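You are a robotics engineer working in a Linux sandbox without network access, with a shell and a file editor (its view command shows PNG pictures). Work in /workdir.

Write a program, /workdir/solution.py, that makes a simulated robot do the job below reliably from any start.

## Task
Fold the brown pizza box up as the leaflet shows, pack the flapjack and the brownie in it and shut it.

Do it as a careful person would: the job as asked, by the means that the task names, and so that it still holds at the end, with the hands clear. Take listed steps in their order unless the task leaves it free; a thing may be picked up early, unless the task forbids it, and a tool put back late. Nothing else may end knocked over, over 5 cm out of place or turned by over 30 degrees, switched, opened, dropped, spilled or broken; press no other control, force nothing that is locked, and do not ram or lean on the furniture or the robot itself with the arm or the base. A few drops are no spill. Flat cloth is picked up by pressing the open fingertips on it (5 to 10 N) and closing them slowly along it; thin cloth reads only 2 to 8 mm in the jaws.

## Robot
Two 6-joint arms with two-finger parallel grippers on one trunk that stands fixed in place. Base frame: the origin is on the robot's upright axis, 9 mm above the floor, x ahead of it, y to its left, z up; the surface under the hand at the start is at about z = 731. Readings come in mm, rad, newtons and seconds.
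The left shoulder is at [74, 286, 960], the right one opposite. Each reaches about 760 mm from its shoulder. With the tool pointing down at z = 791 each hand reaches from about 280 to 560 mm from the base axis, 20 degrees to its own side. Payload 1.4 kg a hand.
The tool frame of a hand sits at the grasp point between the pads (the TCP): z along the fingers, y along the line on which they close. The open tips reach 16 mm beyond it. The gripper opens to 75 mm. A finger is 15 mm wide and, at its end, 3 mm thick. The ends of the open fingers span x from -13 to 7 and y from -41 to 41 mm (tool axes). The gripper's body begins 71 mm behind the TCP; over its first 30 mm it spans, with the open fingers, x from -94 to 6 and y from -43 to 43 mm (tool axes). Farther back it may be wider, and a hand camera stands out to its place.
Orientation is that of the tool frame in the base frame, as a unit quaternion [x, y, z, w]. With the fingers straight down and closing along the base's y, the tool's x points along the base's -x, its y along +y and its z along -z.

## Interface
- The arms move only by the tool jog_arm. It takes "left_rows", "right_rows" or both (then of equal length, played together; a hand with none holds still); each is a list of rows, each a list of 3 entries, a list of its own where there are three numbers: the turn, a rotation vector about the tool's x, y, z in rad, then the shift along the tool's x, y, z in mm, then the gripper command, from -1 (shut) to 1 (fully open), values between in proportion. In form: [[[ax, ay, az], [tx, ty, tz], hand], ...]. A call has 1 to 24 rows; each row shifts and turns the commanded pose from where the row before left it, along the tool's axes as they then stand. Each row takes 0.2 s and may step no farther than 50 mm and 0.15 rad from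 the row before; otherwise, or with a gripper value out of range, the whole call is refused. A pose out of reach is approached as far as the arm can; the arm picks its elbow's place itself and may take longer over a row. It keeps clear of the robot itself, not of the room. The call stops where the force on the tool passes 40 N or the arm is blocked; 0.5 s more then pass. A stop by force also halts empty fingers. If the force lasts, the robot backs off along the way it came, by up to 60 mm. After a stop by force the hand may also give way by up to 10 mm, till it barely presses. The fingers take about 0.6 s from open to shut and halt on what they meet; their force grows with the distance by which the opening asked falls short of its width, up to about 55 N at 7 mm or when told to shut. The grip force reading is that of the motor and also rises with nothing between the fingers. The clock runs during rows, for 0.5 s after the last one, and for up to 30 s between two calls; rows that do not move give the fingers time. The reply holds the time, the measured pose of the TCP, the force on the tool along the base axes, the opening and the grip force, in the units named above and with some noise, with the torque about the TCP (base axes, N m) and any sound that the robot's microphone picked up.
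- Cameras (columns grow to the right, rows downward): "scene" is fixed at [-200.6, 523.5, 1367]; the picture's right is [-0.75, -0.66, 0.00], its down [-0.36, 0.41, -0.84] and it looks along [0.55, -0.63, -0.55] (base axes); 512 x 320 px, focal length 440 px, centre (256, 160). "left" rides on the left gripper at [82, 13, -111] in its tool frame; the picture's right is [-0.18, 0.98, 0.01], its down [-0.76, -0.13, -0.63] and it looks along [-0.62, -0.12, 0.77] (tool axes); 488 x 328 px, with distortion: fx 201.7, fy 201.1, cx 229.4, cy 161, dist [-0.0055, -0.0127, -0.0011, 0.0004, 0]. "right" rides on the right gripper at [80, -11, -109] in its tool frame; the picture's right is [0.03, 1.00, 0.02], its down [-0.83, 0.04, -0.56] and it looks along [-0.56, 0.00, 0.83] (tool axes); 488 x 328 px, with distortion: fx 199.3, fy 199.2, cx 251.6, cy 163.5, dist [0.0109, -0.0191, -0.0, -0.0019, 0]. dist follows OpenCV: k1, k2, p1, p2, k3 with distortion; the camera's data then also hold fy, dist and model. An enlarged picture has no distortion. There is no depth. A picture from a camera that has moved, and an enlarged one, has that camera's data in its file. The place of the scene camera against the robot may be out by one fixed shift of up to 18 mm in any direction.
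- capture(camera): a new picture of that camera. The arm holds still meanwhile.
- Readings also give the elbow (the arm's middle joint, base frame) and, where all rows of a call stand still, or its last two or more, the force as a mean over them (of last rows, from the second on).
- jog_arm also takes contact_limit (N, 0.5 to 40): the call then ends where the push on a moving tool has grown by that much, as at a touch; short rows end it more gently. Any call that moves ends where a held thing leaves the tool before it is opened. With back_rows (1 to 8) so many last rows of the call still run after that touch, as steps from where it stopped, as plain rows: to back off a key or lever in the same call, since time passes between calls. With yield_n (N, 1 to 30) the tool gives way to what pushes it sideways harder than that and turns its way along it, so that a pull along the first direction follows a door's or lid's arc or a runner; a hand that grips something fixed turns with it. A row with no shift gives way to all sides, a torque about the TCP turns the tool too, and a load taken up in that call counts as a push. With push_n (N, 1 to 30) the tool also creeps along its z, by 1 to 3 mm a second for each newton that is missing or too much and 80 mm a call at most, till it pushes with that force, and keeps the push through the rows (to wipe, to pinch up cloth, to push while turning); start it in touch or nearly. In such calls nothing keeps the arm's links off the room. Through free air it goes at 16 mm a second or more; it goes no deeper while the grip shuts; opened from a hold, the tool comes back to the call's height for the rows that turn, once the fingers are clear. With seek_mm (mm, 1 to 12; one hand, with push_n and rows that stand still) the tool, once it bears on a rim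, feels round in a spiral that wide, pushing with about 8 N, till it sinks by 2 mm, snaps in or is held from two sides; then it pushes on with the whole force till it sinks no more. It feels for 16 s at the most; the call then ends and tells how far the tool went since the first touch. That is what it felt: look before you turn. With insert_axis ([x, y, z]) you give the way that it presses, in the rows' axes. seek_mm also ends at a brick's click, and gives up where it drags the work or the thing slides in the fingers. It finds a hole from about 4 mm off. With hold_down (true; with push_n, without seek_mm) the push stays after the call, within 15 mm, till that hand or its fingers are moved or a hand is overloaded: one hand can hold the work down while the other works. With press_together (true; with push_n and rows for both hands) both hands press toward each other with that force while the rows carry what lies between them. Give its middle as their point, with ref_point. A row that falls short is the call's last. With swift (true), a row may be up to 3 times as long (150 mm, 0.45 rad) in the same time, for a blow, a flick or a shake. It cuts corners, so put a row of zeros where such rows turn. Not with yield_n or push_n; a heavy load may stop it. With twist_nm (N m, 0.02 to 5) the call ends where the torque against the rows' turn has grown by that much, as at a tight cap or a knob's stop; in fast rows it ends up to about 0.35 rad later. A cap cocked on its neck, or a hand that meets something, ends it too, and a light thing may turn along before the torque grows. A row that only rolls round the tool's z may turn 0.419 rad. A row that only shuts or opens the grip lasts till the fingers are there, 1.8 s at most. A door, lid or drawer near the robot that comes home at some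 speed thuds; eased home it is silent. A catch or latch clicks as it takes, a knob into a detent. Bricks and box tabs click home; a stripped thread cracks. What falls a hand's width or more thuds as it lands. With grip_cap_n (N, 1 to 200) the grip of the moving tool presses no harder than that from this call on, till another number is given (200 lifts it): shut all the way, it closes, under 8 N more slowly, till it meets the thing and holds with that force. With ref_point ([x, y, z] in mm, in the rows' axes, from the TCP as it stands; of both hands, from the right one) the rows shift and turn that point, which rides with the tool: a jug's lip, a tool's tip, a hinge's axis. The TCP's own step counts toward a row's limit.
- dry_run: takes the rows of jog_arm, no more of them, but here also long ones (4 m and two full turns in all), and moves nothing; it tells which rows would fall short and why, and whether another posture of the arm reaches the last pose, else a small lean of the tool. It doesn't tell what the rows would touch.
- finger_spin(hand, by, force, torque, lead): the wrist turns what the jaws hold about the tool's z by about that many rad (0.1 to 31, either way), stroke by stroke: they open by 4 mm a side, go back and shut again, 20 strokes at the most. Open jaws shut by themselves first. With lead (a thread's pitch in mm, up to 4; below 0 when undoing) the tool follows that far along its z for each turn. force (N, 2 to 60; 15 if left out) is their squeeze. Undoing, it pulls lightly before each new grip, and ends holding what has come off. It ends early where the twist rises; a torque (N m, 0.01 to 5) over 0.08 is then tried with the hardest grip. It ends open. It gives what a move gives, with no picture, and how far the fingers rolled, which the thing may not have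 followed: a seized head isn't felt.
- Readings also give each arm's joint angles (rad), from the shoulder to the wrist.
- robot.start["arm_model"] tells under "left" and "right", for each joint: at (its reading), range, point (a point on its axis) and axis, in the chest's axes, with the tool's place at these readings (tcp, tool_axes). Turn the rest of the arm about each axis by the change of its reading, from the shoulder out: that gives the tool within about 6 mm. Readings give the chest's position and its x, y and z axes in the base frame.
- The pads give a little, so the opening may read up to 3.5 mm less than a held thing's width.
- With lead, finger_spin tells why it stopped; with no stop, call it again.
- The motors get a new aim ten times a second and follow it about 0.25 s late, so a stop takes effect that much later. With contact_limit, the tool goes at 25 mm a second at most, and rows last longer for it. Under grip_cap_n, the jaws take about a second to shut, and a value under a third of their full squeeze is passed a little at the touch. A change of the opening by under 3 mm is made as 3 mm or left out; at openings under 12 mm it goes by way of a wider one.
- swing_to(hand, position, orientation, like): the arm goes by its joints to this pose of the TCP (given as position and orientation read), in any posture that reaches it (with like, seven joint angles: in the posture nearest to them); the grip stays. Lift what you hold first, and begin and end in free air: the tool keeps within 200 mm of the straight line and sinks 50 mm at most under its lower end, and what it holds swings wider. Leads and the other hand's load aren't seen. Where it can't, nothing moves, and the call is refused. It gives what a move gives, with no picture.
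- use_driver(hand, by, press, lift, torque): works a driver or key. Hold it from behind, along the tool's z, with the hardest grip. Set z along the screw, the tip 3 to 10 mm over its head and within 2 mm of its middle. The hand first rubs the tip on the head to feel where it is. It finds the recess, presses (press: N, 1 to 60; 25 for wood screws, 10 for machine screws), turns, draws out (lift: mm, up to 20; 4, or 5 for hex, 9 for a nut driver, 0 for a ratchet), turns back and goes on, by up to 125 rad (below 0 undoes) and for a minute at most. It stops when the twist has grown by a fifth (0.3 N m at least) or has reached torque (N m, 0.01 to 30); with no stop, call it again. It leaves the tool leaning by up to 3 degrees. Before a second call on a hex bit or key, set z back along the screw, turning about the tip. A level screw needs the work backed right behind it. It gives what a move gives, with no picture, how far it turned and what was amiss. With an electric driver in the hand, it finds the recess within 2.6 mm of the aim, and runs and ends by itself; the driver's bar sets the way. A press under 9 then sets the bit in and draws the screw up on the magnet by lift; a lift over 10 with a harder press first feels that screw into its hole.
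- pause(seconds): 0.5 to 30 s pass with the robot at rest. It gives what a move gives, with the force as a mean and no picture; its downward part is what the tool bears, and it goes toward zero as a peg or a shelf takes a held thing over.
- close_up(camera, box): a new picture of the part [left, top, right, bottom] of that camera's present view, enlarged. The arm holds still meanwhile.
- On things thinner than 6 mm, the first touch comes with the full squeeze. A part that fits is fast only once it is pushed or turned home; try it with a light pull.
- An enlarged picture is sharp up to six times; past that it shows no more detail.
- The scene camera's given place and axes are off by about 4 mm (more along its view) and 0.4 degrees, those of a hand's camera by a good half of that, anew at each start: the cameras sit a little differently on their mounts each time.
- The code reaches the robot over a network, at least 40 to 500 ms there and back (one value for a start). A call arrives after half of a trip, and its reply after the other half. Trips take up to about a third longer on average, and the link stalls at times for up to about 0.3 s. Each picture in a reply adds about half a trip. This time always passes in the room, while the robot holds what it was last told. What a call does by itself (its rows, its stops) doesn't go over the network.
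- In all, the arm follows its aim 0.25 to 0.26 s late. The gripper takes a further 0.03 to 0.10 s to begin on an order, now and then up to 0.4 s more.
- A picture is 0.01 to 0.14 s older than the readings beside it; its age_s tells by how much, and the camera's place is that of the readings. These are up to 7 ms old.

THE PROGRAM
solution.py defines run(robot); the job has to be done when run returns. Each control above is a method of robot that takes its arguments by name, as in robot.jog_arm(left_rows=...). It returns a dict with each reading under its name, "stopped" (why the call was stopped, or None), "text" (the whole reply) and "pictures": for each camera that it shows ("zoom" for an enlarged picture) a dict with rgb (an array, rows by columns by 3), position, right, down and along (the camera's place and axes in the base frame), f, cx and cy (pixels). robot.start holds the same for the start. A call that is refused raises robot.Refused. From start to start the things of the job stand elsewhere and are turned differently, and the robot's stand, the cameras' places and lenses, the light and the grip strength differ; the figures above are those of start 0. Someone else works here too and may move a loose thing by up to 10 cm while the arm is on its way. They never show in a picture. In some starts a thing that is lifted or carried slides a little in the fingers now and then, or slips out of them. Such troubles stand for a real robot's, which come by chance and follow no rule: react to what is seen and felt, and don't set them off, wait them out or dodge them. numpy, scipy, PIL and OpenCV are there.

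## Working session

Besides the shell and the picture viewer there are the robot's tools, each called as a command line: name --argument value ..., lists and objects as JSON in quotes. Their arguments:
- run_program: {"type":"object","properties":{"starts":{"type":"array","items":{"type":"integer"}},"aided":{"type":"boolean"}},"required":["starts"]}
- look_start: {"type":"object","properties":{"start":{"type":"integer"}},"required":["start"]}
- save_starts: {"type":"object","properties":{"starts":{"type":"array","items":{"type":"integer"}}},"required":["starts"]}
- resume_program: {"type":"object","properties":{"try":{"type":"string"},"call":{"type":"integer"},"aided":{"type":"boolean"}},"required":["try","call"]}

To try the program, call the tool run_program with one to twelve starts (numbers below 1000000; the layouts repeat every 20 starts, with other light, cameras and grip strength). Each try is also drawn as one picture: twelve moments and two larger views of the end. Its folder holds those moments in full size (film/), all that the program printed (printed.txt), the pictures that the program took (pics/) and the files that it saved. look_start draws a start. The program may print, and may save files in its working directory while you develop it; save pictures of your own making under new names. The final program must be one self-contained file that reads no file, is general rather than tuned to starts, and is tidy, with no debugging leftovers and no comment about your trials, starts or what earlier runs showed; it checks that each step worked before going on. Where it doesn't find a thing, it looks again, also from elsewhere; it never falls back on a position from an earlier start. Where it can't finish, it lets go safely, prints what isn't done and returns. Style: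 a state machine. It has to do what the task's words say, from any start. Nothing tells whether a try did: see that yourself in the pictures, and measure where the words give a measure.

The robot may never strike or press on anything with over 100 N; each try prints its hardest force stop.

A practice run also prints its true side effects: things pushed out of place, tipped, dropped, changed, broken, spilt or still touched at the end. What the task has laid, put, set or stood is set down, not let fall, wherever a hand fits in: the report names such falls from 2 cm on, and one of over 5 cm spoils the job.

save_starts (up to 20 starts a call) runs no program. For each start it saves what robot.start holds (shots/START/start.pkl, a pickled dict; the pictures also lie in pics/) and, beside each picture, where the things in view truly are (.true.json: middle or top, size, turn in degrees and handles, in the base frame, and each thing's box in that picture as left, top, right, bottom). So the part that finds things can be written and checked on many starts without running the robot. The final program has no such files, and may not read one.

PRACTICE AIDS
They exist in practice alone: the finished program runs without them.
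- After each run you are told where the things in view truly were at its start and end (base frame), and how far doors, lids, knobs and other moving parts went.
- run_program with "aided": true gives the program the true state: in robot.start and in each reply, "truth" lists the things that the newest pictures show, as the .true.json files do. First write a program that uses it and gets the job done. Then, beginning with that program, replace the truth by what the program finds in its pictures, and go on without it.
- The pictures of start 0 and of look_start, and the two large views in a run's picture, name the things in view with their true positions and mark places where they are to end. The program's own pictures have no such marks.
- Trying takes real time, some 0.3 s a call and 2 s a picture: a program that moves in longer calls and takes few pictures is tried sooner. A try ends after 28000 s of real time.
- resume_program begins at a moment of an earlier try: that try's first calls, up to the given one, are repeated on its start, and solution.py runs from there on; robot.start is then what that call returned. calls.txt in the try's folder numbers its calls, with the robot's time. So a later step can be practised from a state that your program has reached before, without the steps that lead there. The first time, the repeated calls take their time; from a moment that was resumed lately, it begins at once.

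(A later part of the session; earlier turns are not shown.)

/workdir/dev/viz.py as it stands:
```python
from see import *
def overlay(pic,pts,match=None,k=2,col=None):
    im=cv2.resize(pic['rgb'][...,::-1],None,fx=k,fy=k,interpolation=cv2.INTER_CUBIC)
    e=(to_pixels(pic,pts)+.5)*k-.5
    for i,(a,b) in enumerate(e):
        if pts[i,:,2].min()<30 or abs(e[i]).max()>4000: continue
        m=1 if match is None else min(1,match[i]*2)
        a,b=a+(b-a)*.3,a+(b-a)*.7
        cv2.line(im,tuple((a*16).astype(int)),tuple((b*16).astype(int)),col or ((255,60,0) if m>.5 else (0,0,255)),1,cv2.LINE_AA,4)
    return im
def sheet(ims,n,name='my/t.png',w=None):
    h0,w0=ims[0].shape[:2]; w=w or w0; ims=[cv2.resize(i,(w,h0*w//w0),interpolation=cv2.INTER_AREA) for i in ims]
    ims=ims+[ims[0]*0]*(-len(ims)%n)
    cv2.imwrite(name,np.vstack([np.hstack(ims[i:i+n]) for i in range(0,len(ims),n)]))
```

```bash
cd /workdir && cat dev/kin.py dev/box.py dev/clear.py
```

```text
import numpy as np
import cv2
from scipy.spatial.transform import Rotation

JOINTS = [0, 1, 3, 4, 5, 6]


def turn(vector):
    """Rotation matrix of a rotation vector."""
    return cv2.Rodrigues(np.asarray(vector, float))[0]


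def turn_vector(matrix):
    return Rotation.from_matrix(matrix).as_rotvec()


def frame(rotation=np.eye(3), origin=(0, 0, 0)):
    T = np.eye(4)
    T[:3, :3], T[:3, 3] = rotation, origin
    return T


def about(point, axis, angle):
    """Rigid turn about a line."""
    R = turn(np.asarray(axis) * angle)
    return frame(R, point - R @ point)


def inverse(T):
    return frame(T[:3, :3].T, -T[:3, :3].T @ T[:3, 3])


def apply(T, points):
    return np.asarray(points, float) @ T[:3, :3].T + T[:3, 3]


def unit(vector):
    vector = np.asarray(vector, float)
    return vector / np.linalg.norm(vector, axis=-1, keepdims=True)


def blend(A, B, share):
    """The pose that lies a share of the way from A to B."""
    return frame(A[:3, :3] @ turn(share * turn_vector(A[:3, :3].T @ B[:3, :3])),
                 A[:3, 3] + share * (B[:3, 3] - A[:3, 3]))


class Chain:
    """Kinematics of one arm: a yaw joint, three parallel pitch joints, a side tilt and a roll."""

    def __init__(self, model, chest):
        points = np.array(model["point"])[JOINTS] + chest
        axes = unit(np.array(model["axis"])[JOINTS])
        tool = frame(np.array(model["tool_axes"]).T, np.array(model["tcp"]) + chest)
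        for j, angle in enumerate(np.array(model["at"])[JOINTS]):
            back = about(points[j], axes[j], -angle)
            points[j + 1:] = apply(back, points[j + 1:])
            axes[j + 1:] = axes[j + 1:] @ back[:3, :3].T
            tool = back @ tool
        self.points, self.axes = points, np.round(axes)
        self.tool = frame(np.round(tool[:3, :3]), tool[:3, 3])
        self.limits = np.array(model["range"])[JOINTS]
        wrist = np.array([points[3, 0], points[3, 1], points[4, 2]])
        self.wrist = apply(inverse(self.tool), wrist)

    def links(self, q):
        """The rigid motion of each link away from the zero posture."""
        T, moved = np.eye(4), []
        for point, axis, angle in zip(self.points, self.axes, q):
            T = T @ about(point, axis, angle)
            moved.append(T)
        return moved

    def pose(self, q):
        return self.links(q)[-1] @ self.tool

    def jacobian(self, q, point=(0, 0, 0)):
        """Motion (mm, rad; base axes) of a point of the tool for each joint's turn."""
        moved = self.links(q)
        tip = apply(moved[-1] @ self.tool, point)
        axes = np.array([T[:3, :3] @ a for T, a in zip(moved, self.axes)])
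        points = np.array([apply(T, p) for T, p in zip(moved, self.points)])
        return np.vstack([np.cross(axes, tip - points).T, axes.T])

    def solve(self, T):
        """Joint angles for a tool pose, elbow up; they may lie outside the joints' ranges."""
        P, R = self.points, T[:3, :3]
        w = apply(T, self.wrist) - [P[0, 0], P[0, 1], P[1, 2]]
        yaw = np.arctan2(w[1], w[0])
        local = turn([0, 0, -yaw]) @ R
        z = local[:, 2]
        pitch = np.arctan2(z[0], z[2]) % (2 * np.pi)
        tilt = np.arccos(np.clip(z[1] * self.tool[1, 2], -1, 1))
        rest = (turn([0, pitch, 0]) @ turn(self.axes[4] * tilt)).T @ local @ self.tool[:3, :3].T
        roll = np.arctan2(rest[0, 2], rest[0, 0]) * self.axes[5, 1]
        last = P[4, 2] - P[3, 2]
        out = np.hypot(w[0], w[1]) - (P[1, 0] - P[0, 0]) - last * np.sin(pitch)
        up = w[2] - last * np.cos(pitch)
        upper, fore = P[2, 2] - P[1, 2], np.linalg.norm(P[3] - P[2])
        bend = np.arccos(np.clip((out ** 2 + up ** 2 - upper ** 2 - fore ** 2) / (2 * upper * fore), -1, 1))
        shoulder = np.arctan2(out, up) - np.arctan2(fore * np.sin(bend), upper + fore * np.cos(bend))
        elbow = bend - np.arctan2(P[3, 0] - P[2, 0], P[3, 2] - P[2, 2])
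        return np.array([yaw * self.axes[0, 2], shoulder, elbow, pitch - shoulder - elbow, tilt, roll])

    def margin(self, q):
        """Angle left to the nearest joint end or to the stretched elbow."""
        return min((q - self.limits[:, 0]).min(), (self.limits[:, 1] - q).min(), q[2] - 0.5)
from kin import *  #DEV

# The blank, in mm, lying flat: u runs across it, v toward its front, from the middle of its floor.
CARD = 3.0
SIDE_U, SIDE_END = 86.5, 134.5
FLOOR_V, EAR_V = 91.5, 88.3
TOP_V, INNER_V, INNER_END = 139.5, 146.5, 192.0
LID_V, FLAP_V, FLAP_END = -139.7, -313.0, -352.6
WING_U, WING_END = 82.4, 121.9


def across(*corners):
    """Outline that is symmetric across the blank, from its corners on the +u side."""
    return list(corners) + [(-u, v) for u, v in reversed(corners)]


def blank_panels():
    """name: (parent, point on the crease, direction from the crease into the panel, outline)."""
    panels = {
        "floor": (None, None, None, across((SIDE_U, -FLOOR_V), (SIDE_U, FLOOR_V))),
        "front": ("floor", (0, FLOOR_V), (0, 1), across((SIDE_U, FLOOR_V), (87.8, 97), (87.8, TOP_V))),
        "top": ("front", (0, TOP_V), (0, 1), across((83.5, TOP_V), (83.5, INNER_V))),
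        "inner": ("top", (0, INNER_V), (0, 1), across(
            (83.5, INNER_V), (80, INNER_END), (64.5, INNER_END), (63.5, 195), (31.5, 195), (30.5, INNER_END))),
        "back": ("floor", (0, -FLOOR_V), (0, -1), across((SIDE_U, -FLOOR_V), (SIDE_U, LID_V))),
        "lid": ("back", (0, LID_V), (0, -1), across((WING_U, LID_V), (WING_U, FLAP_V))),
        "flap": ("lid", (0, FLAP_V), (0, -1), across((77, FLAP_V), (65.5, FLAP_END))),
    }
    for tag, s in (("+", 1), ("-", -1)):
        def mirrored(*corners):
            return [(s * u, v) for u, v in corners]
        panels["side" + tag] = ("floor", (s * SIDE_U, 0), (s, 0), mirrored(
            (SIDE_U, -EAR_V), (SIDE_END, -EAR_V), (SIDE_END, EAR_V), (SIDE_U, EAR_V)))
        panels["front ear" + tag] = ("side" + tag, (s * 111, EAR_V), (0, 1), mirrored(
            (90, EAR_V), (90, 147.5), (122.5, 147.5), (132.6, 128), (132.6, EAR_V)))
        panels["back ear" + tag] = ("side" + tag, (s * 111, -EAR_V), (0, -1), mirrored(
            (90, -EAR_V), (90, -143.3), (122.5, -143.3), (132.6, -124), (132.6, -EAR_V)))
        panels["wing" + tag] = ("lid", (s * WING_U, -240), (s, 0), mirrored(
            (WING_U, -146.5), (90.5, -148), (100, -154.5), (108, -165), (WING_END, -190), (WING_END, -291),
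            (WING_U, -306)))
    return panels


PANELS = blank_panels()
CREASES = [name for name in PANELS if name != "floor"]


def panel_frames(angles):
    """Where each panel of the flat blank goes when the creases stand at these angles (degrees)."""
    frames = {"floor": np.eye(4)}
    for name in CREASES:
        parent, point, (du, dv), _ = PANELS[name]
        hinge = about(np.array([*point, CARD / 2]), (dv, -du, 0), np.radians(angles.get(name, 0.0)))
        frames[name] = frames[parent] @ hinge
    return frames


def camera_frame(picture):
    axes = np.array([picture["right"], picture["down"], picture["along"]]).T
    return frame(Rotation.from_matrix(axes).as_matrix(), picture["position"])


def to_pixels(picture, points):
    """Pixel columns and rows of points that are given in the camera's own axes."""
    xy = points[..., :2] / np.maximum(points[..., 2:], 1.0)
    if picture.get("dist") is not None:
        k1, k2, p1, p2, k3 = picture["dist"]
        x, y = xy[..., 0], xy[..., 1]
        r2 = np.minimum(x * x + y * y, 2.6)
        gain = 1 + r2 * (k1 + r2 * (k2 + r2 * k3))
        xy = np.stack([x * gain + 2 * p1 * x * y + p2 * (r2 + 2 * x * x),
                       y * gain + p1 * (r2 + 2 * y * y) + 2 * p2 * x * y], -1)
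    return xy * [picture["f"], picture.get("fy", picture["f"])] + [picture["cx"] - 0.5, picture["cy"] - 0.5]
from box import *  #DEV


def beads(a, b, radius_a, radius_b=None):
    """Spheres (x, y, z, radius) in a row from a to b."""
    radius_b = radius_a if radius_b is None else radius_b
    count = int(np.linalg.norm(np.subtract(b, a)) / (0.5 * (radius_a + radius_b) + 3)) + 2
    return np.linspace([*a, radius_a], [*b, radius_b], count)


FINGER = np.vstack([
    beads((4.5, 1.3, 14.7), (3, 3, -14), 1.3, 3), beads((-4.5, 1.3, 14.7), (-48, 4, -30), 1.3, 4),
    beads((-48, 4, -30), (-88, 6, -54), 4, 6), beads((3, 3, -14), (3, 3, -56), 3), beads((3, 3.5, -14), (2, 20, -56), 3, 4),
    beads((-12, 3.3, -8), (-25, 12, -50), 3.3, 12), beads((0, 18, -62), (-88, 10, -62), 7)])
PALM = np.vstack([beads((x, -33, -80), (x, 33, -80), 14) for x in (-7, -32, -57, -82)]
                 + [beads((-44, 0, -110), (-44, 0, -175), 31)])


def arm_spheres(arm, q, opening):
    """The fingers, and the rest of the hand and arm, as spheres at these joint readings."""
    T, chain = arm.corrected(q), arm.chain
    lens = arm.lens[:3, 3] - 11 * arm.lens[:3, 2]
    finger = FINGER + [0, opening / 2, 0, 0]
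    hand = np.vstack([finger, finger * [1, -1, 1, 1], PALM, beads((-15, 0, lens[2]), lens, 6), [[*lens, 17]]])
    hand[:, :3] = apply(T, hand[:, :3])
    moved = chain.links(q)
    elbow, wrist, motor = (apply(moved[j], chain.points[j]) + arm.errors[3:6] for j in (2, 3, 4))
    motor += moved[4][:3, :3] @ [-20, 0, 0]
    return np.vstack([hand, beads(elbow, wrist, 42), [[*motor, 38]]])


def panel_gaps(spheres, frames):
    """For each panel, the distance from it of each sphere (box axes)."""
    gaps = {}
    for name, T in frames.items():
        local = apply(inverse(T), spheres[:, :3])
        normals, offsets = HULLS[name]
        beside = np.maximum((local[:, :2] @ normals.T + offsets).max(1), 0)
        gaps[name] = np.hypot(beside, np.maximum(np.abs(local[:, 2] - CARD / 2) - CARD / 2, 0)) - spheres[:, 3]
    return gaps


def sphere_gap(some, others):
    return (cdist(some[:, :3], others[:, :3]) - some[:, 3:] - others[:, 3]).min()


def trunk_gap(spheres):
    """Distance from the shelf that the arms stand on."""
    out = np.abs(spheres[:, :3] - [0, 0, 840]) - [150, 440, 25]
    return (np.linalg.norm(np.maximum(out, 0), axis=1) + np.minimum(out.max(1), 0) - spheres[:, 3]).min()


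from scipy.spatial import ConvexHull
from scipy.spatial.distance import cdist
HULLS = {name: (lambda e: (e[:, :2], e[:, 2]))(ConvexHull(panel[3]).equations) for name, panel in PANELS.items()}
```

```bash
cd /workdir && cat dev/arm.py dev/rig.py
```

```text
from box import *  #DEV

FULL_OPEN = 75.0
DRAG = np.array([8, 22, 16, 13, 16, 15]) * 1e-3         # rad by which friction lets each joint trail
STIFFNESS = np.array([80, 80, 80, 10, 10, 10]) * 1e3    # N mm / rad
TIP = np.array([0.0, 0.0, 16.0])
UP = np.array([0.0, 0.0, 1.0])
PARKED = np.array([-0.1, 0.1, 1.6, 1.3, 1.57, 0.0])

# An arm's unknown errors: foot turn and shift, joint zeros, sag under weight, play, hand turn and shift.
ERROR_MEAN = np.r_[0, -0.02, 0, 0, 0, 0, [0] * 6, 0.008, 0, 0.008, 0.015, 0.003, [0.001] * 5, [0] * 6]
ERROR_SPREAD = np.r_[[0.008] * 3, [12] * 3, 0.015, 0.02, 0.02, 0.05, 0.03, 0.07, 0.015, 0.015, 0.015, 0.02,
                     [0.001] * 6, [0.005] * 3, [1.5] * 3]


class Trouble(Exception):
    """A step did not work."""


class Way:
    """A waypoint: true hand pose, opening, force to press with at a point of the hand, and mm per row."""

    def __init__(self, pose, opening=None, push=(0, 0, 0), step=20.0, at=TIP):
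        self.pose, self.opening, self.step = pose, opening, step
        self.push = np.r_[push, np.cross(pose[:3, :3] @ (at - TIP), push)]


class Arm:
    """One arm: what it was told, what it reads, and where its hand truly is."""

    def __init__(self, side, start):
        self.side = side
        self.chain = Chain(start["arm_model"][side], np.array(start["chest position"]))
        self.errors = ERROR_MEAN.copy()
        self.aim = np.array(start["arm_model"][side]["at"])[JOINTS]
        self.opening, self.push, self.lead = FULL_OPEN, np.zeros(6), np.zeros(6)
        self.read(start)
        self.wanted = self.q.copy()
        self.mount = inverse(self.chain.pose(self.aim)) @ camera_frame(start["pictures"][side])
        self.lens = self.mount.copy()

    def read(self, reply):
        q = np.array(reply[self.side + "_joint angles"])[JOINTS]
        J = self.chain.jacobian(q)[:3]
        miss = np.array(reply[self.side + "_position"]) - self.chain.pose(q)[:3, 3]
        self.q = q + J.T @ np.linalg.solve(J @ J.T + 4e4 * np.eye(3), miss)
        self.width = reply[self.side + "_gripper_width"]
        self.force = np.array(reply.get(self.side + "_mean force", reply[self.side + "_wrist_force"]))

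    def strain(self):
        """To which side of its play each joint is drawn, from -1 to 1."""
        return np.clip((self.aim - self.q) / DRAG, -1, 1)

    def corrected(self, q, strain=0.0, slopes=False):
        """True hand pose at these joint readings; with slopes, also its change (hand axes) with each error."""
        e, chain = self.errors, self.chain
        lever = -chain.jacobian(q, (-44, 0, -90))[2] / [1, 400, 300, 100, 100, 1]
        bends = np.hstack([np.eye(6), np.diag(lever)[:, 1:5], -np.eye(6) * strain])
        true = q + bends @ e[6:22]
        R = turn(e[:3])
        T = frame(R, e[3:6] + chain.points[1] - R @ chain.points[1]) @ chain.pose(true) @ frame(turn(e[22:25]), e[25:])
        if not slopes:
            return T
        J = chain.jacobian(true)
        back = T[:3, :3].T
        foot = np.block([[back, np.zeros((3, 3))], [back @ np.cross(np.eye(3), T[:3, 3] - chain.points[1]).T, back]])
        return T, np.hstack([foot, np.vstack([back @ R @ J[3:], back @ R @ J[:3]]) @ bends, np.eye(6)])

    def pose(self):
        return self.corrected(self.q, self.strain())

    def goal(self):
        """The pose that was last asked for."""
        return self.corrected(self.wanted)

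    def joints_for(self, pose):
        read = pose
        for _ in range(3):
            q = self.chain.solve(read)
            read = self.chain.pose(q) @ inverse(self.corrected(q)) @ pose
        return self.chain.solve(read)

    def press_angles(self, q, push):
        return self.chain.jacobian(q, TIP).T @ push / STIFFNESS

    def lines(self, ways):
        """Steps (joints, opening, push) along straight lines through the waypoints."""
        T, opening, push, steps = self.goal(), self.opening, self.push, []
        for way in ways:
            to_open = opening if way.opening is None else way.opening
            swing = np.linalg.norm(turn_vector(T[:3, :3].T @ way.pose[:3, :3]))
            length = max(np.linalg.norm(way.pose[:3, 3] - T[:3, 3]), 100 * swing, abs(to_open - opening) / 2,
                         2 * np.linalg.norm((way.push - push)[:3]))
            count = max(1, int(np.ceil(max(length / way.step, swing / 0.09) - 1e-3)))
            for share in np.arange(1, count + 1) / count:
                steps.append((self.joints_for(blend(T, way.pose, share)), opening + share * (to_open - opening),
                              push + share * (way.push - push)))
            T, opening, push = way.pose, to_open, way.push
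        return steps

    def sweep(self, route, opening=FULL_OPEN):
        """Steps along straight lines of the joints, eased at both ends."""
        if np.ndim(route) == 1: route = [self.wanted, route]  #DEV
        legs = (np.abs(np.diff(route, axis=0)) / [0.06, 0.06, 0.06, 0.08, 0.08, 0.09]).max(1) + 1e-6
        count = int(legs.sum()) + 2
        gone = legs.sum() * (1 - np.cos(np.pi * np.arange(1, count + 1) / count)) / 2
        joints = np.array([np.interp(gone, np.r_[0, legs.cumsum()], angles) for angles in np.transpose(route)])
        return [(q, opening, np.zeros(6)) for q in joints.T]

    def rows(self, steps):
        """Rows for the steps; each joint is led by what its friction will take back."""
        rows = []
        for q, opening, push in steps:
            self.lead = np.clip(self.lead + 5 * (q - self.wanted), -0.9 * DRAG, 0.9 * DRAG)
            self.wanted, self.opening, self.push = q, opening, push
            rows += self.rows_to(q + self.lead + self.press_angles(q, push))
        return rows

    def trim_rows(self):
        """Rows that take up what each joint still lacks."""
        lack = self.wanted - self.q + self.errors[16:22] * self.strain()
        now = self.aim - self.q
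        lead = np.sign(lack) * np.clip(now * np.sign(lack), 0.75 * DRAG, 1.8 * DRAG)
        self.lead = np.where(np.abs(lack) > 0.0012, lead, self.aim - self.wanted)
        return self.rows_to(self.wanted + self.lead)

    def rows_to(self, aim):
        aim = np.clip(aim, self.chain.limits[:, 0] + 0.015, self.chain.limits[:, 1] - 0.015)
        A, B = self.chain.pose(self.aim), self.chain.pose(aim)
        spin, shift = turn_vector(A[:3, :3].T @ B[:3, :3]), B[:3, 3] - A[:3, 3]
        count = int(max(np.linalg.norm(shift) / 48, np.linalg.norm(spin) / 0.145)) + 1
        self.aim = aim
        grip = float(np.clip(2 * self.opening / FULL_OPEN - 1, -1, 1))
        return [[(spin / count).tolist(), (blend(A, B, i / count)[:3, :3].T @ shift / count).tolist(), grip]
                for i in range(count)]
from arm import *  #DEV
from see import *  #DEV
from clear import *  #DEV
from itertools import product

ARMS_APART = 24.0
MOST_LACK = 13.0
APEXES = np.array([[5.2, -38.6, 15.0], [5.2, 38.6, 15.0]])


def twist(T):
    return np.r_[turn_vector(T[:3, :3]), T[:3, 3]]


class Rig:
    """Both arms and what is known of the box; every look at the box also improves the arms' calibration."""

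    def __init__(self, robot):
        self.robot = robot
        self.left, self.right = Arm("left", robot.start), Arm("right", robot.start)
        self.arms = (self.left, self.right)
        self.table = 740.0
        self.angles = dict.fromkeys(CREASES, 0.0)
        self.places, self.drifts, self.sights = [], [], []
        self.covariance = np.diag(np.tile(ERROR_SPREAD, 2) ** 2)

    # Motion

    def send(self, rows, rest=1, **options):
        count = max(map(len, rows.values())) + rest
        rows = {arm: r + arm.rows_to(arm.aim) * (count - len(r)) for arm, r in rows.items()}
        for first in range(0, count, 24):
            reply = self.robot.jog_arm(**{arm.side + "_rows": r[first:first + 24] for arm, r in rows.items()}, **options)
            for arm in self.arms:
                arm.read(reply)
            if reply["stopped"] or "out of reach" in reply["text"]:
                raise Trouble("a move was cut short: %s" % (reply["stopped"] or reply["text"]))

    def play(self, steps, **options):
        for arm, its in steps.items():
            if min(arm.chain.margin(q) for q, _, _ in its) < 0.01:
                debug(min((q for q, _, _ in its), key=arm.chain.margin).round(2).tolist())  #DEV
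                raise Trouble("the %s hand can't reach" % arm.side)
        self.send({arm: arm.rows(its) for arm, its in steps.items()}, **options)

    def go(self, arm, *ways, **options):
        self.play({arm: arm.lines(ways)}, **options)

    def reset(self, arm):
        """Tells the robot anew, as an absolute pose, where an arm in free air is meant to be."""
        T = arm.chain.pose(arm.aim)
        reply = self.robot.swing_to(hand=arm.side, position=T[:3, 3].tolist(), like=np.insert(arm.aim, 2, 0).tolist(),
                                    orientation=Rotation.from_matrix(T[:3, :3]).as_quat().tolist())
        arm.read(reply)

    def trim(self, arm, within=0.8):
        """Nudges a hand in free air until it is where it was asked to be."""
        for _ in range(5):
            if np.linalg.norm(apply(arm.pose(), TIP) - apply(arm.goal(), TIP)) < within:
                break
            self.send({arm: arm.trim_rows()})

    def follow(self, arm, ways, axes, low, high, force=(0, 0, 0), at=TIP, slack=5.0):
        """Goes through the waypoints against a load, which is learned on the way in each waypoint's own axes
        and kept within bounds. Gives how many waypoints were reached."""
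        force = np.array(force, float)
        for reached, (way, R) in enumerate(zip(ways, axes)):
            for _ in range(6):
                self.go(arm, Way(way.pose, way.opening, R @ force, way.step, at))
                lag = apply(way.pose, at) - apply(arm.pose(), at)
                J = arm.chain.jacobian(arm.q, at)[:3]
                give = R.T @ (J / STIFFNESS) @ J.T @ R
                was, force = force, np.clip(force + 0.7 * (R.T @ lag) / np.diag(give), low, high)
                debug("follow", reached, was, R.T @ lag, watch(self))  #DEV
                if lag @ R[:, 0] < slack:
                    break
                if was[0] >= high[0]:
                    return reached
        return len(ways)

    # Planning

    def other(self, arm):
        return self.left if arm is self.right else self.right

    def cramp(self, arm, q, opening, push=np.zeros(6), touching=True):
        """By how many mm the arm would lack room, and its spheres; when touching, its fingers may be at the box."""
        aim = q + arm.press_angles(q, push) if push.any() else q
        spheres = arm_spheres(arm, q, opening)
        aimed = arm_spheres(arm, aim, opening) if push.any() else spheres
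        bulk = spheres[2 * len(FINGER) * touching:].copy()
        bulk[:, :3] = apply(inverse(self.box()), bulk[:, :3])
        box_gap = min(gaps.min() for gaps in panel_gaps(bulk, panel_frames(self.angles)).values())
        lacks = [120 * (0.15 - min(arm.chain.margin(q), 0.1 + arm.chain.margin(aim))),
                 40 - min(trunk_gap(spheres), trunk_gap(aimed)), 14 - box_gap, 16 - (bulk[:, 2] - bulk[:, 3]).min()]
        self.why = lacks  #DEV
        return max(0, *lacks), spheres

    def rate(self, arm, plan, options):
        """(lack of room, option, spheres) for each option whose waypoints, plan(option), the arm can reach."""
        for rank, option in enumerate(options):
            worst, filled = 0, []
            for way in plan(option):
                lack, spheres = self.cramp(arm, arm.joints_for(way.pose), way.opening, way.push)
                worst = max(worst, lack)
                filled.append(spheres[spheres[:, 3] > 3.5])
                if worst > MOST_LACK:
                    break
            else:
                yield worst + 2 * rank / len(options), option, np.vstack(filled)

    def choose(self, arm, plan, options):
        """The first of the options that leave the arm most room."""
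        other = self.other(arm)
        others = arm_spheres(other, other.q, other.width)
        best, least = None, MOST_LACK + 2
        for lack, option, spheres in self.rate(arm, plan, options):
            lack += max(0, ARMS_APART - sphere_gap(spheres, others))
            if lack < least:
                best, least = option, lack
            if least < 2:
                break
        debug("! choose", arm.side, best, round(least, 1))  #DEV
        if best is None:
            raise Trouble("the %s hand has no room to work" % arm.side)
        return best

    def choose_both(self, arm, plan, options, others_plan, others_options):
        """An option for each arm, such that they can work side by side."""
        firsts, seconds = (sorted(self.rate(*its), key=lambda rated: rated[0]) for its in
                           ((arm, plan, options), (self.other(arm), others_plan, others_options)))
        best, least = None, MOST_LACK + 2
        for first, second in sorted(product(firsts[:50], seconds[:50]), key=lambda pair: pair[0][0] + pair[1][0]):
            if first[0] + second[0] >= least:
                break
            lack = first[0] + second[0] + max(0, ARMS_APART - sphere_gap(first[2], second[2]))
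            if lack < least:
                best, least = (first[1], second[1]), lack
        debug("! choose", arm.side, best, round(least, 1), len(firsts), len(seconds))  #DEV
        if best is None:
            raise Trouble("the hands have no room to work together")
        return best

    def travel(self, arm, q, opening=FULL_OPEN):
        """Takes a hand through free air to these joint angles, round the other arm and over the box."""
        other = self.other(arm)
        others = arm_spheres(other, other.q, other.width)

        def raised(q, by):
            return q + [0, -0.45 * by, -0.25 * by, np.clip(0.7 * by, 0, 1.3 - q[3]), 0, 0]

        def lack(route):
            rooms = (self.cramp(arm, a + share * (b - a), FULL_OPEN, touching=False)
                     for a, b in zip(route, route[1:]) for share in np.arange(0.05, 1, 0.1))
            return max(max(own, ARMS_APART - sphere_gap(spheres, others)) for own, spheres in rooms)

        best, least = None, np.inf
        for by in (0, 0.25, 0.5, 0.9, 1.4):
            route = [arm.wanted] + [raised(arm.wanted, by), raised(q, by)] * (by > 0) + [q]
            cost = lack(route) + 2 * by
            if cost < least:
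                best, least = route, cost
            if cost < 2 * by + 1:
                break
        if least > 5: debug("! travel", arm.side, least, np.round(self.why))  #DEV
        if least > 22:
            raise Trouble("the %s hand has no free way" % arm.side)
        self.play({arm: arm.sweep(best, opening)})

    def hover(self, arm, way, height=85.0):
        """Takes a hand to a height over a waypoint."""
        lift = self.table + height - apply(way.pose, TIP)[2]
        self.travel(arm, arm.joints_for(frame(origin=lift * UP) @ way.pose), way.opening)

    def lift_off(self, arm, height=85.0):
        """Stops pressing, where the hand has got to, and raises it straight up."""
        here = frame(arm.goal()[:3, :3], (arm.pose() if arm.push.any() else arm.goal())[:3, 3])
        lift = max(self.table + height - apply(here, TIP)[2], 10)
        self.go(arm, Way(frame(origin=6 * UP) @ here, step=10), Way(frame(origin=lift * UP) @ here, step=15))

    # Estimation

    def box(self, epoch=-1):
        x, y, yaw = self.places[epoch]
        return frame(turn([0, 0, yaw]), [x, y, self.table])

    def box_moved(self, by_mm, by_rad, to=None):
        """Notes that the box may now be so far from where it was, or from where it was taken to."""
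        self.places.append(np.array(self.places[-1] if to is None else to, float))
        first = len(self.places) == 1
        spread = np.array([by_mm, by_mm, by_rad])
        self.drifts.append((self.places[-1] - (0 if first else self.places[-2]), spread))
        size = len(self.covariance)
        grow = np.vstack([np.eye(size), np.eye(size)[-3:] * (not first)])
        self.covariance = grow @ self.covariance @ grow.T
        self.covariance[-3:, -3:] += np.diag(spread ** 2)

    def predict(self, arm, q, strain, epoch):
        """Hand pose in the box's axes, and its change (hand axes) with every unknown."""
        T, slopes = arm.corrected(q, strain, slopes=True)
        B, count = self.box(epoch), len(ERROR_MEAN)
        H = np.zeros((6, len(self.covariance)))
        first = count * self.arms.index(arm)
        H[:, first:first + count] = slopes
        back, first = T[:3, :3].T, 2 * count + 3 * epoch
        H[3:, first:first + 2] = -back[:, :2]
        H[:, first + 2] = -np.r_[back[:, 2], back @ np.cross([0, 0, 1], T[:3, 3] - B[:3, 3])]
        return inverse(B) @ T, H

    def adjust(self):
        """Fits the arms' errors and the box's places to all sights so far."""
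        count, size = len(ERROR_MEAN), len(self.covariance)
        links = np.eye(size)
        links[2 * count + 3:, 2 * count:-3] -= np.eye(size - 2 * count - 3)
        mean = np.concatenate([ERROR_MEAN, ERROR_MEAN] + [d[0] for d in self.drifts])
        weight = np.concatenate([ERROR_SPREAD, ERROR_SPREAD] + [d[1] for d in self.drifts]) ** -2.0
        for sweep in range(4):
            x = np.concatenate([self.left.errors, self.right.errors] + self.places)
            normal, pull = links.T * weight @ links, links.T * weight @ (mean - links @ x)
            for arm, q, strain, epoch, seen, information in self.sights:
                T, H = self.predict(arm, q, strain, epoch)
                miss = twist(inverse(T) @ seen)
                trust = H.T @ information / (1 + (miss @ information @ miss / 20 if sweep > 1 else 0))
                normal, pull = normal + trust @ H, pull + trust @ miss
            self.covariance = np.linalg.inv(normal)
            x = x + self.covariance @ pull
            self.left.errors, self.right.errors = x[:count], x[count:2 * count]
            self.places = list(x[2 * count:].reshape(-1, 3))

    def picture(self, arm):
        return prepare(self.robot.capture(camera=arm.side)["pictures"][arm.side])

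    def look(self, arm, skip=(), picture=None):
        """Finds the box in the hand's camera, by all panels but the skipped ones. Gives how well it matched."""
        picture = picture or self.picture(arm)
        epoch = len(self.places) - 1
        T, H = self.predict(arm, arm.q, arm.strain(), epoch)
        jitter = np.diag([0.002] * 3 + [0.5] * 3) ** 2
        prior = 2 * H @ self.covariance @ H.T + 9 * jitter
        pieces = [p for p in visible_lines(self.angles, (T @ arm.lens)[:3, 3]) if p[0] not in skip]
        frames = panel_frames(self.angles)
        points = np.array([apply(frames[name], ends) for name, _, ends in pieces])

        def place(x):
            return apply(inverse(T @ frame(turn(x[:3]), x[3:]) @ arm.lens), points)

        x, covariance, match, seen = fit_lines(picture, pieces, place, prior)
        quality = match[seen].mean() if seen.sum() > 15 else 0.0
        debug("look", arm.side, seen.sum(), round(quality, 2), np.degrees(x[:3]), x[3:], overlay=(picture, place(x), match))  #DEV
        if quality > 0.3:
            gained = np.linalg.inv(covariance) - 0.9 * np.linalg.inv(prior)
            x = np.linalg.solve(gained, np.linalg.solve(covariance, x))
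            self.sights.append((arm, arm.q, arm.strain(), epoch, T @ frame(turn(x[:3]), x[3:]),
                                np.linalg.inv(np.linalg.inv(gained) + jitter)))
            self.adjust()
        return quality

    def zoom(self, arm, points, border):
        """Enlarged picture of the part of the hand camera's view that holds these points (hand axes)."""
        whole = self.robot.start["pictures"][arm.side]
        pixels = to_pixels(whole, apply(inverse(arm.lens), points))
        size = np.array(whole["rgb"].shape[1::-1])
        box = np.r_[np.clip(pixels.min(0) - border, 0, size - 40), np.clip(pixels.max(0) + border, 40, size)]
        picture = prepare(self.robot.close_up(camera=arm.side, box=box.astype(int).tolist())["pictures"]["zoom"])
        return picture

    def find_fingertips(self, arm, pictures):
        """Sets the camera's place on the hand by where enlarged pictures on different grounds show the open tips."""
        ys, zs = np.arange(-9, 9, 0.1), np.arange(9, -12, -0.1)
        rays = []
        for tip in APEXES:
            grid = apply(inverse(arm.mount), tip + np.stack(np.broadcast_arrays(0, ys[None], zs[:, None]), -1))
            red = np.max([cv2.remap(p["rgb"][..., 0], to_pixels(p, grid).astype(np.float32), None, cv2.INTER_LINEAR)
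                          for p in pictures], 0)
            low, high = np.percentile(red[-30:], 8), np.median(red[:60])
            labels, _ = ndimage.label(red < (low + high) / 2)
            finger = labels == labels[-1, red[-1].argmin()]
            top = finger.any(1).argmax()
            if high < 1.8 * low + 10 or not 5 < top < len(zs) - 30 or finger[top + 12].sum() > 50:
                return False
            rays.append(unit(tip + [0, ys[finger[top + 12]].mean(), zs[top]] - arm.mount[:3, 3]))
        square = [np.eye(3) - np.outer(ray, ray) for ray in rays]
        lens = np.linalg.solve(sum(square) + 0.02 * np.eye(3),
                               sum(A @ tip for A, tip in zip(square, APEXES)) + 0.02 * arm.mount[:3, 3])
        debug("lens", arm.side, lens - arm.mount[:3, 3])  #DEV
        if np.linalg.norm(lens - arm.mount[:3, 3]) > 9:
            return False
        arm.lens[:3, 3] = lens
        return True
```

```bash
cd /workdir && cat dev/fold.py dev/e9.py dev/dbg.py build.py
```

```text
from rig import *  #DEV

DEPTHS = {"side": SIDE_END - SIDE_U, "wing": WING_END - WING_U, "flap": FLAP_V - FLAP_END, "inne": INNER_END - INNER_V}
CREASE_MOMENT = 200.0       # N mm that it takes to bend a long crease
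TILTS = (0, 10, -10, 20, -20, 30, -30, 40, -40)


def cos(degrees):
    return np.cos(np.radians(degrees))


def sin(degrees):
    return np.sin(np.radians(degrees))


def on_panel(radius, angle):
    """Place (outward from the crease, above the table) on the outer face of a panel at this angle."""
    return np.array([radius * cos(angle) + CARD / 2 * sin(angle), radius * sin(angle) + CARD / 2 * (1 - cos(angle))])


class Stance:
    """A way for a hand to stand astride a crease that lies on the table, with an outer and an inner finger."""

    def __init__(self, rig, name, along, tilt, facing, lean=0):
        self.rig, self.name, self.along, self.tilt, self.facing, self.lean = rig, name, along, tilt, facing, lean

    def __repr__(self): return str((self.name, self.along, self.tilt, self.facing, self.lean))  #DEV

    def axes(self):
        """Outward, up and along the crease, from the table under it."""
        _, point, direction, _ = PANELS[self.name]
        out = np.array([*direction, 0.0])
        along = np.cross(out, UP)
        return self.rig.box() @ frame(np.c_[out, UP, along], np.r_[point, 0] + self.along * np.abs(along))

    def finger(self, width, which=1):
        """The lower inner corner of the outer (1) or inner (-1) fingertip, in the hand's axes."""
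        return TIP + [-5 * np.sign(self.tilt * self.facing), which * self.facing * width / 2, 0]

    def way(self, place, lean, width, push=(0, 0), which=1, opening=None, step=5.0):
        """That fingertip at a place (outward, up), the hand's top leaning outward by some degrees."""
        axes, at = self.axes(), self.finger(width, which)
        y, z = self.facing * np.array([cos(lean), -sin(lean), 0]), -np.array([sin(lean), cos(lean), 0])
        R = np.c_[np.cross(y, z), y, z] @ turn([0, np.radians(self.tilt) * self.facing, 0])
        return Way(axes @ frame(R, np.r_[place, 0] - R @ at), width if opening is None else opening,
                   axes[:3, :2] @ push, step, at)

    def swing_axes(self, angle):
        """Onward, toward the crease and along it, for a panel at this angle."""
        return self.axes()[:3, :3] @ turn([0, 0, np.radians(angle + 90)])


def stances(rig, name, alongs, leans=(0,)):
    return [Stance(rig, name, along, tilt, facing, lean)
            for tilt, lean, along, facing in product(TILTS, leans, alongs, (1, -1))]


def pressing_pose(rig, place, heading, tilt, facing, height=CARD):
    """Both open fingertips on a place of the blank, the hand's top tilted toward a heading."""
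    back = np.array([cos(heading), sin(heading), 0])
    z = -cos(tilt) * UP - sin(tilt) * back
    y = facing * np.cross(UP, back)
    R = np.c_[np.cross(y, z), y, z]
    return rig.box() @ frame(R, np.r_[place, height] - R @ (TIP - [4 * facing * (tilt > 0), 0, 0]))


def pressing_options(arm, places):
    sign = 1 if arm.side == "left" else -1
    return [(place, sign * heading, tilt, facing) for tilt, place, heading, facing
            in product((0, 15, 30, 40, 50), places, (90, 115, 65, 140, 40), (1, -1))]


def choose_with_hold(rig, arm, plan, options, places, force):
    """An option for the working hand, and the waypoint at which the other one presses the blank down meanwhile."""
    def hold(option):
        return [Way(pressing_pose(rig, *option), 50, -force * UP), Way(pressing_pose(rig, *option, 85), 50)]

    option, holding = rig.choose_both(arm, plan, options, hold, pressing_options(rig.other(arm), places))
    return option, hold(holding)[0]


def press_down(rig, arm, way):
    rig.hover(arm, way)
    rig.go(arm, Way(frame(origin=12 * UP) @ way.pose, step=15), Way(way.pose, step=4), way)


def pry_up(rig, arm, name, alongs):
    """Lifts a flat panel's edge off the table: the inner finger holds the blank down, the outer one pinches
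    the edge, and the hand rolls about the inner one. Gives whether the edge was caught."""
    depth, load = DEPTHS[name[:4]], (-5, -25)
    foot = (depth + 6 - FULL_OPEN, CARD)

    def rolled(stance, angle, span, push=load):
        reach = on_panel(depth, angle) - (depth - span, CARD)
        lean = -np.degrees(np.arctan2(reach[1], reach[0]))
        return stance.way(foot, lean, np.linalg.norm(reach), push, -1, opening=50, step=4.5)

    stance = rig.choose(arm, lambda s: [s.way(foot, 3, FULL_OPEN, (0, load[1]), -1), rolled(s, 45, 69),
                                        s.way((foot[0], 85), 3, FULL_OPEN, which=-1)], stances(rig, name, alongs))
    above = stance.way((foot[0], 10), 4, FULL_OPEN, which=-1, step=12)
    rig.hover(arm, above)
    rig.go(arm, above)
    rig.trim(arm)
    rig.go(arm, stance.way(foot, 3, FULL_OPEN, which=-1, step=3), stance.way(foot, 3, FULL_OPEN, (0, load[1]), -1, step=8))
    rig.go(arm, stance.way(foot, 2.5, 69, load, -1, opening=50, step=100), rest=5, grip_cap_n=14)
    span = arm.width
    debug("pry", name, span)  #DEV
    caught = span > 60
    ways = [rolled(stance, angle, span) for angle in (15, 30, 45, 45)] if caught else []
    lean = -25 if caught else 2
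    rig.go(arm, *ways, stance.way(foot, lean, span - 5, (0, -4), -1, opening=50, step=12),
           stance.way((foot[0], 8), lean, FULL_OPEN, which=-1))
    rig.lift_off(arm)
    return caught


def bend_over(rig, arm, name, alongs, to_angle, holds):
    """Pushes a panel whose edge is off the table round its crease, while the other hand holds the blank."""
    depth, begin, width = DEPTHS[name[:4]], rig.angles[name], 45
    bite = min(depth * sin(begin), 14)

    def at(stance, angle, push=0.0):
        place = on_panel(depth, angle) - (0, bite) if angle < 80 else on_panel(depth - 13, angle)
        return stance.way(place, stance.lean, width, push * np.array([-sin(angle), cos(angle)]))

    def behind(stance, height):
        return stance.way((depth * cos(begin) + 7, height), stance.lean, width, step=12)

    def plan(stance):
        return [behind(stance, 85), at(stance, begin, 6), at(stance, 90, 8), at(stance, to_angle, 14)]

    holder = rig.other(arm)
    stance, hold = choose_with_hold(rig, arm, plan, stances(rig, name, alongs, (12, 5)), holds, 18)
    rig.hover(arm, behind(stance, 5))
    press_down(rig, holder, hold)
    low = depth * sin(begin) - bite
    rig.go(arm, behind(stance, low + 6))
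    rig.trim(arm, 1.5)
    rig.go(arm, stance.way((depth * cos(begin) + 2, low), stance.lean, width, (0, -2)))
    angles = np.linspace(begin + 8, to_angle, int((to_angle - begin) / 16) + 1)
    reached = rig.follow(arm, [at(stance, angle) for angle in angles], map(stance.swing_axes, angles),
                         (3, 0, -2), (20, 4, 2), (CREASE_MOMENT / depth, 3, 0), stance.finger(width))
    debug("bent", name, watch(rig))  #DEV
    rig.go(arm, *[at(stance, angle) for angle in angles[angles > 60][::-2]])
    rig.lift_off(arm)
    rig.lift_off(holder)
    return reached == len(angles)


def drag_blank(rig, arm, to, places):
    """Slides the blank toward a place (x, y, yaw) with the open fingertips pressed on it."""
    shift = frame(turn([0, 0, to[2]]), [*to[:2], rig.table]) @ inverse(rig.box())

    def plan(option):
        pose, above = pressing_pose(rig, *option), pressing_pose(rig, *option, 85)
        return [Way(T, FULL_OPEN, -10 * UP) for T in (pose, shift @ pose)] + [Way(T, FULL_OPEN) for T in (above, shift @ above)]

    option = rig.choose(arm, plan, pressing_options(arm, places))
    first, last = plan(option)[:2]
    press_down(rig, arm, first)
    before = arm.pose()
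    push = 4 * unit(last.pose[:3, 3] - first.pose[:3, 3]) - 10 * UP
    rig.go(arm, Way(first.pose, push=push), Way(last.pose, push=push, step=6), last)
    moved = arm.pose() @ inverse(before) @ rig.box()
    rig.box_moved(6, 0.04, [*moved[:2, 3], np.arctan2(moved[1, 0], moved[0, 0])])
    rig.lift_off(arm)


def ear_way(rig, name, angle, heading, tilt, lift=0.0):
    """Shut fingertips against the outer face of an ear that stands on its side wall."""
    _, (u, v), (_, end), _ = PANELS[name]
    T = panel_frames({**rig.angles, name: angle})[name]
    tip = apply(T, [np.sign(u) * (SIDE_U + 27), v + end * 36, -5])
    back = np.array([0, end, 0])
    z = -cos(tilt) * UP - sin(tilt) * back
    y = unit(np.cross(z, [cos(heading), sin(heading), 0]))
    R = np.c_[np.cross(y, z), y, z]
    return Way(rig.box() @ frame(R, tip + lift * UP - R @ (TIP + [3, 0, 0])), 1, step=7)


def tuck_ear(rig, arm, name, to_angle, holds):
    """Swings an ear into the box while the other hand holds it."""
    angles = [*np.linspace(rig.angles[name] - 20, to_angle, 9), to_angle - 25, to_angle - 50]

    def plan(option):
        return [ear_way(rig, name, angles[0], *option, 55)] + [ear_way(rig, name, a, *option) for a in angles[:9:4]]

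    outward = 0 if name.endswith("+") else 180
    options = [(outward + off, tilt) for tilt in (0, 15, 25) for off in (0, 30, -30, 60, -60, 90, -90, 135, -135, 180)]
    option, hold = choose_with_hold(rig, arm, plan, options, holds, 12)
    ways = [ear_way(rig, name, angle, *option) for angle in angles]
    rig.hover(arm, ways[0])
    press_down(rig, rig.other(arm), hold)
    rig.go(arm, *ways[:9], grip_cap_n=200)
    rig.trim(arm, 3)
    debug("ear", name, watch(rig))  #DEV
    rig.go(arm, *ways[9:])
    rig.lift_off(arm)
    rig.lift_off(rig.other(arm))
def sense(rig,guess={},G=None,tag=''):
    rig.angles.update(guess)
    if not _DBG['robot']: return
    sync(rig); rig.angles.update({n:x['now'] for n,x in truth_of(rig.robot.log[-1][2]).items() if 'now' in x}); tell(rig,tag)
def see(*n): _DBG['watch']=n
def s_far(rig):
    L,R=rig.arms; see('side+','front ear+')
    pry_up(rig,R,'side+',(0,-30,30)); sense(rig,{'side+':17})
    bend_over(rig,R,'side+',(-30,-55),145,[(-45,60)]); sense(rig,{'side+':85}); rig.travel(L,PARKED)
def s_near(rig):
    L,R=rig.arms; see('side-','front ear-')
    drag_blank(rig,R,(400,rig.places[-1][1],0),[(0,-50)]); debug(rig.places[-1]); sense(rig)
    pry_up(rig,R,'side-',(0,-30,30)); sense(rig,{'side-':17})
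    bend_over(rig,R,'side-',(-30,-55),145,[(25,60),(0,75)]); sense(rig,{'side-':85}); rig.travel(L,PARKED)
def s_ears(rig):
    L,R=rig.arms
    for arm,e,v in ((R,'back',55),(L,'front',-55)):
      for k in '+-':
        n=e+' ear'+k; see(n,'side'+k); rig.travel(rig.other(arm),PARKED)
        tuck_ear(rig,arm,n,150,[(0,v)]); sense(rig,{n:85})
STEPS=[s_far,s_near,s_ears]
def main(robot):
    rig=restore()
    if rig is None:
        rig=aided_setup(robot); rig.play({rig.left:rig.left.sweep(PARK)}); save(rig,'cal')
    snap(rig,(0,-80,0),330); sense(rig)
    for i in range(getattr(rig,'done',0),len(STEPS)):
        try: STEPS[i](rig)
        except Trouble as e: debug('!',str(e)[-300:]); snap(rig,(0,-80,0),330); break
        snap(rig,(0,-80,0),330); rig.done=i+1; save(rig,STEPS[i].__name__)
from truth import *  #DEV
from viz import *  #DEV
from rig import *  #DEV
import pickle, os
np.set_printoptions(precision=1, suppress=True, linewidth=200)
_DBG={'n':0,'txt':[],'robot':None}
def debug(*a,overlay=None):
    R=_DBG['robot']; tag='[%d]'%(_DBG.get('base',0)+len(R.log)-1 if R else 0)
    if overlay is not None:
        _DBG['n']+=1; tag+=' ov%03d'%_DBG['n']
        cv2.imwrite('ov%03d.jpg'%_DBG['n'],globals()['overlay'](*overlay))
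    _DBG['txt'].append(' '.join(map(str,(tag,)+a)))
    if R is None: print(_DBG['txt'][-1])
class Log:
    def __init__(s,robot): s.r=robot; s.start=robot.start; s.Refused=robot.Refused; s.log=[('start',{},robot.start)]
    def __getattr__(s,n):
        if n.startswith('__'): raise AttributeError(n)
        def f(**k):
            r=getattr(s.r,n)(**k); s.log.append((n,k,{**r,'pictures':{c:dict(p) for c,p in r.get('pictures',{}).items()}})); return r
        return f
import zlib, base64, io
CK=None
def _strip(o):
    if isinstance(o,dict): return {k:(np.zeros_like(v) if k=='rgb' else _strip(v)) for k,v in o.items()}
    return o
class _P(pickle.Pickler):
    def persistent_id(s,o):
        if isinstance(o,Log): return 'robot'
        if isinstance(o,type) and globals().get(o.__name__) is o and o.__module__==Log.__module__: return o.__name__
class _U(pickle.Unpickler):
    def persistent_load(s,p): return _DBG['robot'] if p=='robot' else globals()[p]
def save(state,name):
    R=_DBG['robot']
    if R is None: return
    f=io.BytesIO(); n=_DBG.get('base',0)+len(R.log)-1; _P(f).dump((state,_strip(R.start),n,_DBG.get('B0')))
    open(name+'.ck','wb').write(base64.b64encode(zlib.compress(f.getvalue()))); debug('checkpoint',name,'call',n)
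def restore():
    R=_DBG['robot']
    if CK is None: return None
    state,start,_DBG['base'],_DBG['B0']=_U(io.BytesIO(zlib.decompress(base64.b64decode(CK)))).load()
    if R: R.start=start
    return state
def run(robot):
    robot=_DBG['robot']=Log(robot)
    try: main(robot)
    finally:
        pickle.dump(robot.log,open('log.pkl','wb')); open('debug.txt','w').write('\n'.join(_DBG['txt'])+'\n')
def snap(rig,P,w=60,tag=''):
    s=rig.robot.start['pictures']['scene']; P=apply(rig.box(),P); c=apply(inverse(camera_frame(s)),P)
    x,y=to_pixels(s,c); w=w*s['f']/c[2]
    r=rig.robot.close_up(camera='scene',box=[max(0,int(x-w)),max(0,int(y-w*.625)),min(512,int(x+w)),min(320,int(y+w*.625))])
    _DBG['n']+=1; im=r['pictures']['zoom']['rgb'][...,::-1]; im=(255*(im/255.)**.8).astype('uint8'); cv2.putText(im,'%d %s'%(_DBG['n'],tag),(5,20),0,.6,(255,0,0),2); cv2.imwrite('sn%03d.jpg'%_DBG['n'],im)
    tell(rig,'sn%03d '%_DBG['n']+tag)
def tell(rig,tag='',arm=None):
    t=truth_of(rig.robot.log[-1][2]); o=[]
    if 'floor' in t:
        B,ang=true_box(t); B0=_DBG.setdefault('B0',B); d=inverse(B0)@B
        o=['box',d[:3,3],round(np.degrees(np.arctan2(d[1,0],d[0,0])),1),'tilt',t['floor'].get('tilt'),{k:round(v) for k,v in ang.items() if abs(v)>=1}]
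    if arm is not None:
        I=inverse(rig.box()); o+=['tip',apply(I@arm.pose(),TIP),'err',apply(I@arm.pose(),TIP)-apply(I@arm.goal(),TIP),'F',I[:3,:3]@arm.force,'lag',((arm.aim-arm.q)*1000).round(0),'w',arm.width]
    debug(tag,*o)
def hand(point,z,x,at=TIP):
    z=unit(z); y=unit(np.cross(z,x)); R=np.c_[np.cross(y,z),y,z]
    return frame(R,np.array(point,float)-R@np.array(at,float))
def aided_setup(robot):
    rig=Rig(robot); B,_=true_box(truth_of(robot.start)); _DBG['B0']=B; rig.table=B[2,3]
    rig.box_moved(3,.01,to=[B[0,3],B[1,3],np.arctan2(B[1,0],B[0,0])])
    L,R=rig.arms; park=np.array([-.1,.1,1.6,1.3,1.57,0])
    def view(arm,p,z,x):
        rig.play({arm:arm.sweep(arm.joints_for(rig.box()@hand(p,z,x)))},rest=2)
    rig.play({L:L.sweep(park)})
    for arm,V in ((R,[((0,-40,150),(0,0,-1),(-1,-.8,0)),((0,0,170),(0,0,-1),(-1,-.3,0)),((20,30,80),(-.1,-.2,-1),(-.2,-1,0)),((20,-150,90),(0,.2,-1),(-.3,1,0)),((90,-40,70),(.2,0,-1),(-1,0,0)),((-20,0,70),(.2,-.2,-1),(0,-1,0))]),
                  (L,[((0,100,120),(.1,-.3,-1),(-.8,1,0)),((0,60,150),(.1,-.4,-1),(-.4,1,0)),((20,80,80),(0,-.4,-1),(-1,.2,0)),((-50,60,80),(.2,-.2,-1),(1,1,0)),((0,40,50),(.15,-.4,-1),(-.3,1,0))])):
        pics=[]
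        for i,v in enumerate(V):
            view(arm,*v)
            if i<2: pics.append(rig.zoom(arm,APEXES,22))
            if i==1: rig.find_fingertips(arm,pics)
            if i: rig.look(arm)
        if arm is R: rig.play({R:R.sweep(park)})
    return rig
def tb(rig): return true_box(truth_of(rig.robot.log[-1][2]))[0] if 'floor' in truth_of(rig.robot.log[-1][2]) else rig.box()
def sync(rig,G=None):
    B=tb(rig) if _DBG['robot'] else (rig.box() if G is None else G); rig.box_moved(1,.005,to=[B[0,3],B[1,3],np.arctan2(B[1,0],B[0,0])]); return rig.box()
def ang(rig,n): return truth_of(rig.robot.log[-1][2]).get(n,{}).get('now',np.nan)
def lowest(Rm,opening,s=None):
    C=np.array([[x,k*(opening/2+t),16] for x in(-5,5) for t in (0.3,2.3) for k in ((-1,1) if s is None else (s,))])
    return C,(C@Rm.T)
UP=np.array([0,0,1.])
def edge(name,r,theta,lean,opening,along=0,tilt=0,cam=1,dz=0,angles={}):
    """hand pose (box axes): outer finger's inner tip edge at radius r, angle theta of panel name"""
    parent,p,d,_=PANELS[name]; out=np.array([*d,0.]); side=np.cross(UP,out); t,l=np.radians([theta,lean])
    P=np.array([*p,1.5])+along*side+r*(np.cos(t)*out+np.sin(t)*UP)+dz*UP
    z=-(np.cos(l)*UP+np.sin(l)*out); y=cam*(np.cos(l)*out-np.sin(l)*UP)
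    Rm=np.c_[np.cross(y,z),y,z]@turn([0,np.radians(tilt)*cam,0])
    at=np.array([0,cam*opening/2,16.])
    if tilt: at[0]=5*np.sign(tilt*cam)*-1
    return panel_frames(angles)[parent]@frame(Rm,P-Rm@at)
def force(name,theta,Fr,Fp,B):
    out=np.array([*PANELS[name][2],0.]); t=np.radians(theta)
    return B[:3,:3]@(-Fr*(np.cos(t)*out+np.sin(t)*UP)+Fp*(np.cos(t)*UP-np.sin(t)*out))
def fly(rig,arm,T,op=None): rig.play({arm:arm.sweep(arm.joints_for(T),op)})
def load(arm):
    """force that the joint lags imply at the tip, less friction"""
    J=arm.chain.jacobian(arm.q,TIP)[:3]; w=1/(DRAG*STIFFNESS)
    return np.linalg.lstsq(J.T*w[:,None],(arm.aim-arm.q-arm.lead)*STIFFNESS*w,rcond=None)[0]
PARK=np.array([-.1,.1,1.6,1.3,1.57,0])
def ease(arm,T,op=50):
    q=arm.joints_for(T); return min(.2,arm.chain.margin(q),.1+trunk_gap(arm_spheres(arm,q,op))/200)
def hold(rig,arm,u,v,F=18,op=60,tilt0=0,ways=()):
    B=rig.box()
    def H(z,az,tilt,cam):
        d=np.array([np.cos(az),np.sin(az),0]); t=np.radians(tilt)
        return B@hand((u,v,z),-np.cos(t)*UP-np.sin(t)*d,-cam*d,at=(-4*cam*(tilt>0),0,16))
    o=rig.choose(arm,lambda *o:[Way(H(3,*o),op,(0,0,-F)),Way(H(60,*o),op)],[(np.radians(a*(1 if arm.side=='left' else -1)),t,c) for t in range(tilt0,61,10) for a in (90,110,70,130,50,150) for c in (1,-1)],ways)
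    fly(rig,arm,H(60,*o),op); rig.go(arm,Way(H(4,*o),step=8),Way(H(3,*o),push=(0,0,-F))); tell(rig,'hold',arm)
def away(rig,arm):
    rig.go(arm,Way(arm.goal()),Way(frame(origin=(0,0,70))@arm.goal())); rig.play({arm:arm.sweep(PARK)})
TILTS=[(c,t) for t in sorted(range(-50,51,10),key=abs) for c in (1,-1)]

def roll(name,a,lam,w,along=0,tilt=0,cam=1,dz=0):
    """hand pose (box axes): inner finger's inner tip edge on the parent, a inside the crease, hand leaning inward by lam"""
    T=edge(name,-a,0,-lam,w,along,tilt,cam,1.5+dz)
    return T@frame(origin=(0,cam*w,0))

def watch(rig):
    if not _DBG['robot']: return ''
    r=rig.robot.log[-1][2]
    return ' '.join('%.0f'%ang(rig,n) for n in _DBG.get('watch',()))+' g%.1f'%r['right_gripper_force']
import sys,re
args=[a for a in sys.argv[1:] if not a.endswith('.ck')]
parts=['kin','box','clear','see','arm','rig','truth','viz','dbg']+args
out=[]
for p in parts:
    out+=[l for l in open(f'dev/{p}.py') if not re.match(r'from (%s) import'%'|'.join(parts),l)]+['\n\n']
for a in sys.argv[1:]:
    if a.endswith('.ck'): out+=['CK=%r\n'%open(a).read()]
open('solution.py','w').write(''.join(out))
import py_compile; py_compile.compile('solution.py',doraise=True)
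```

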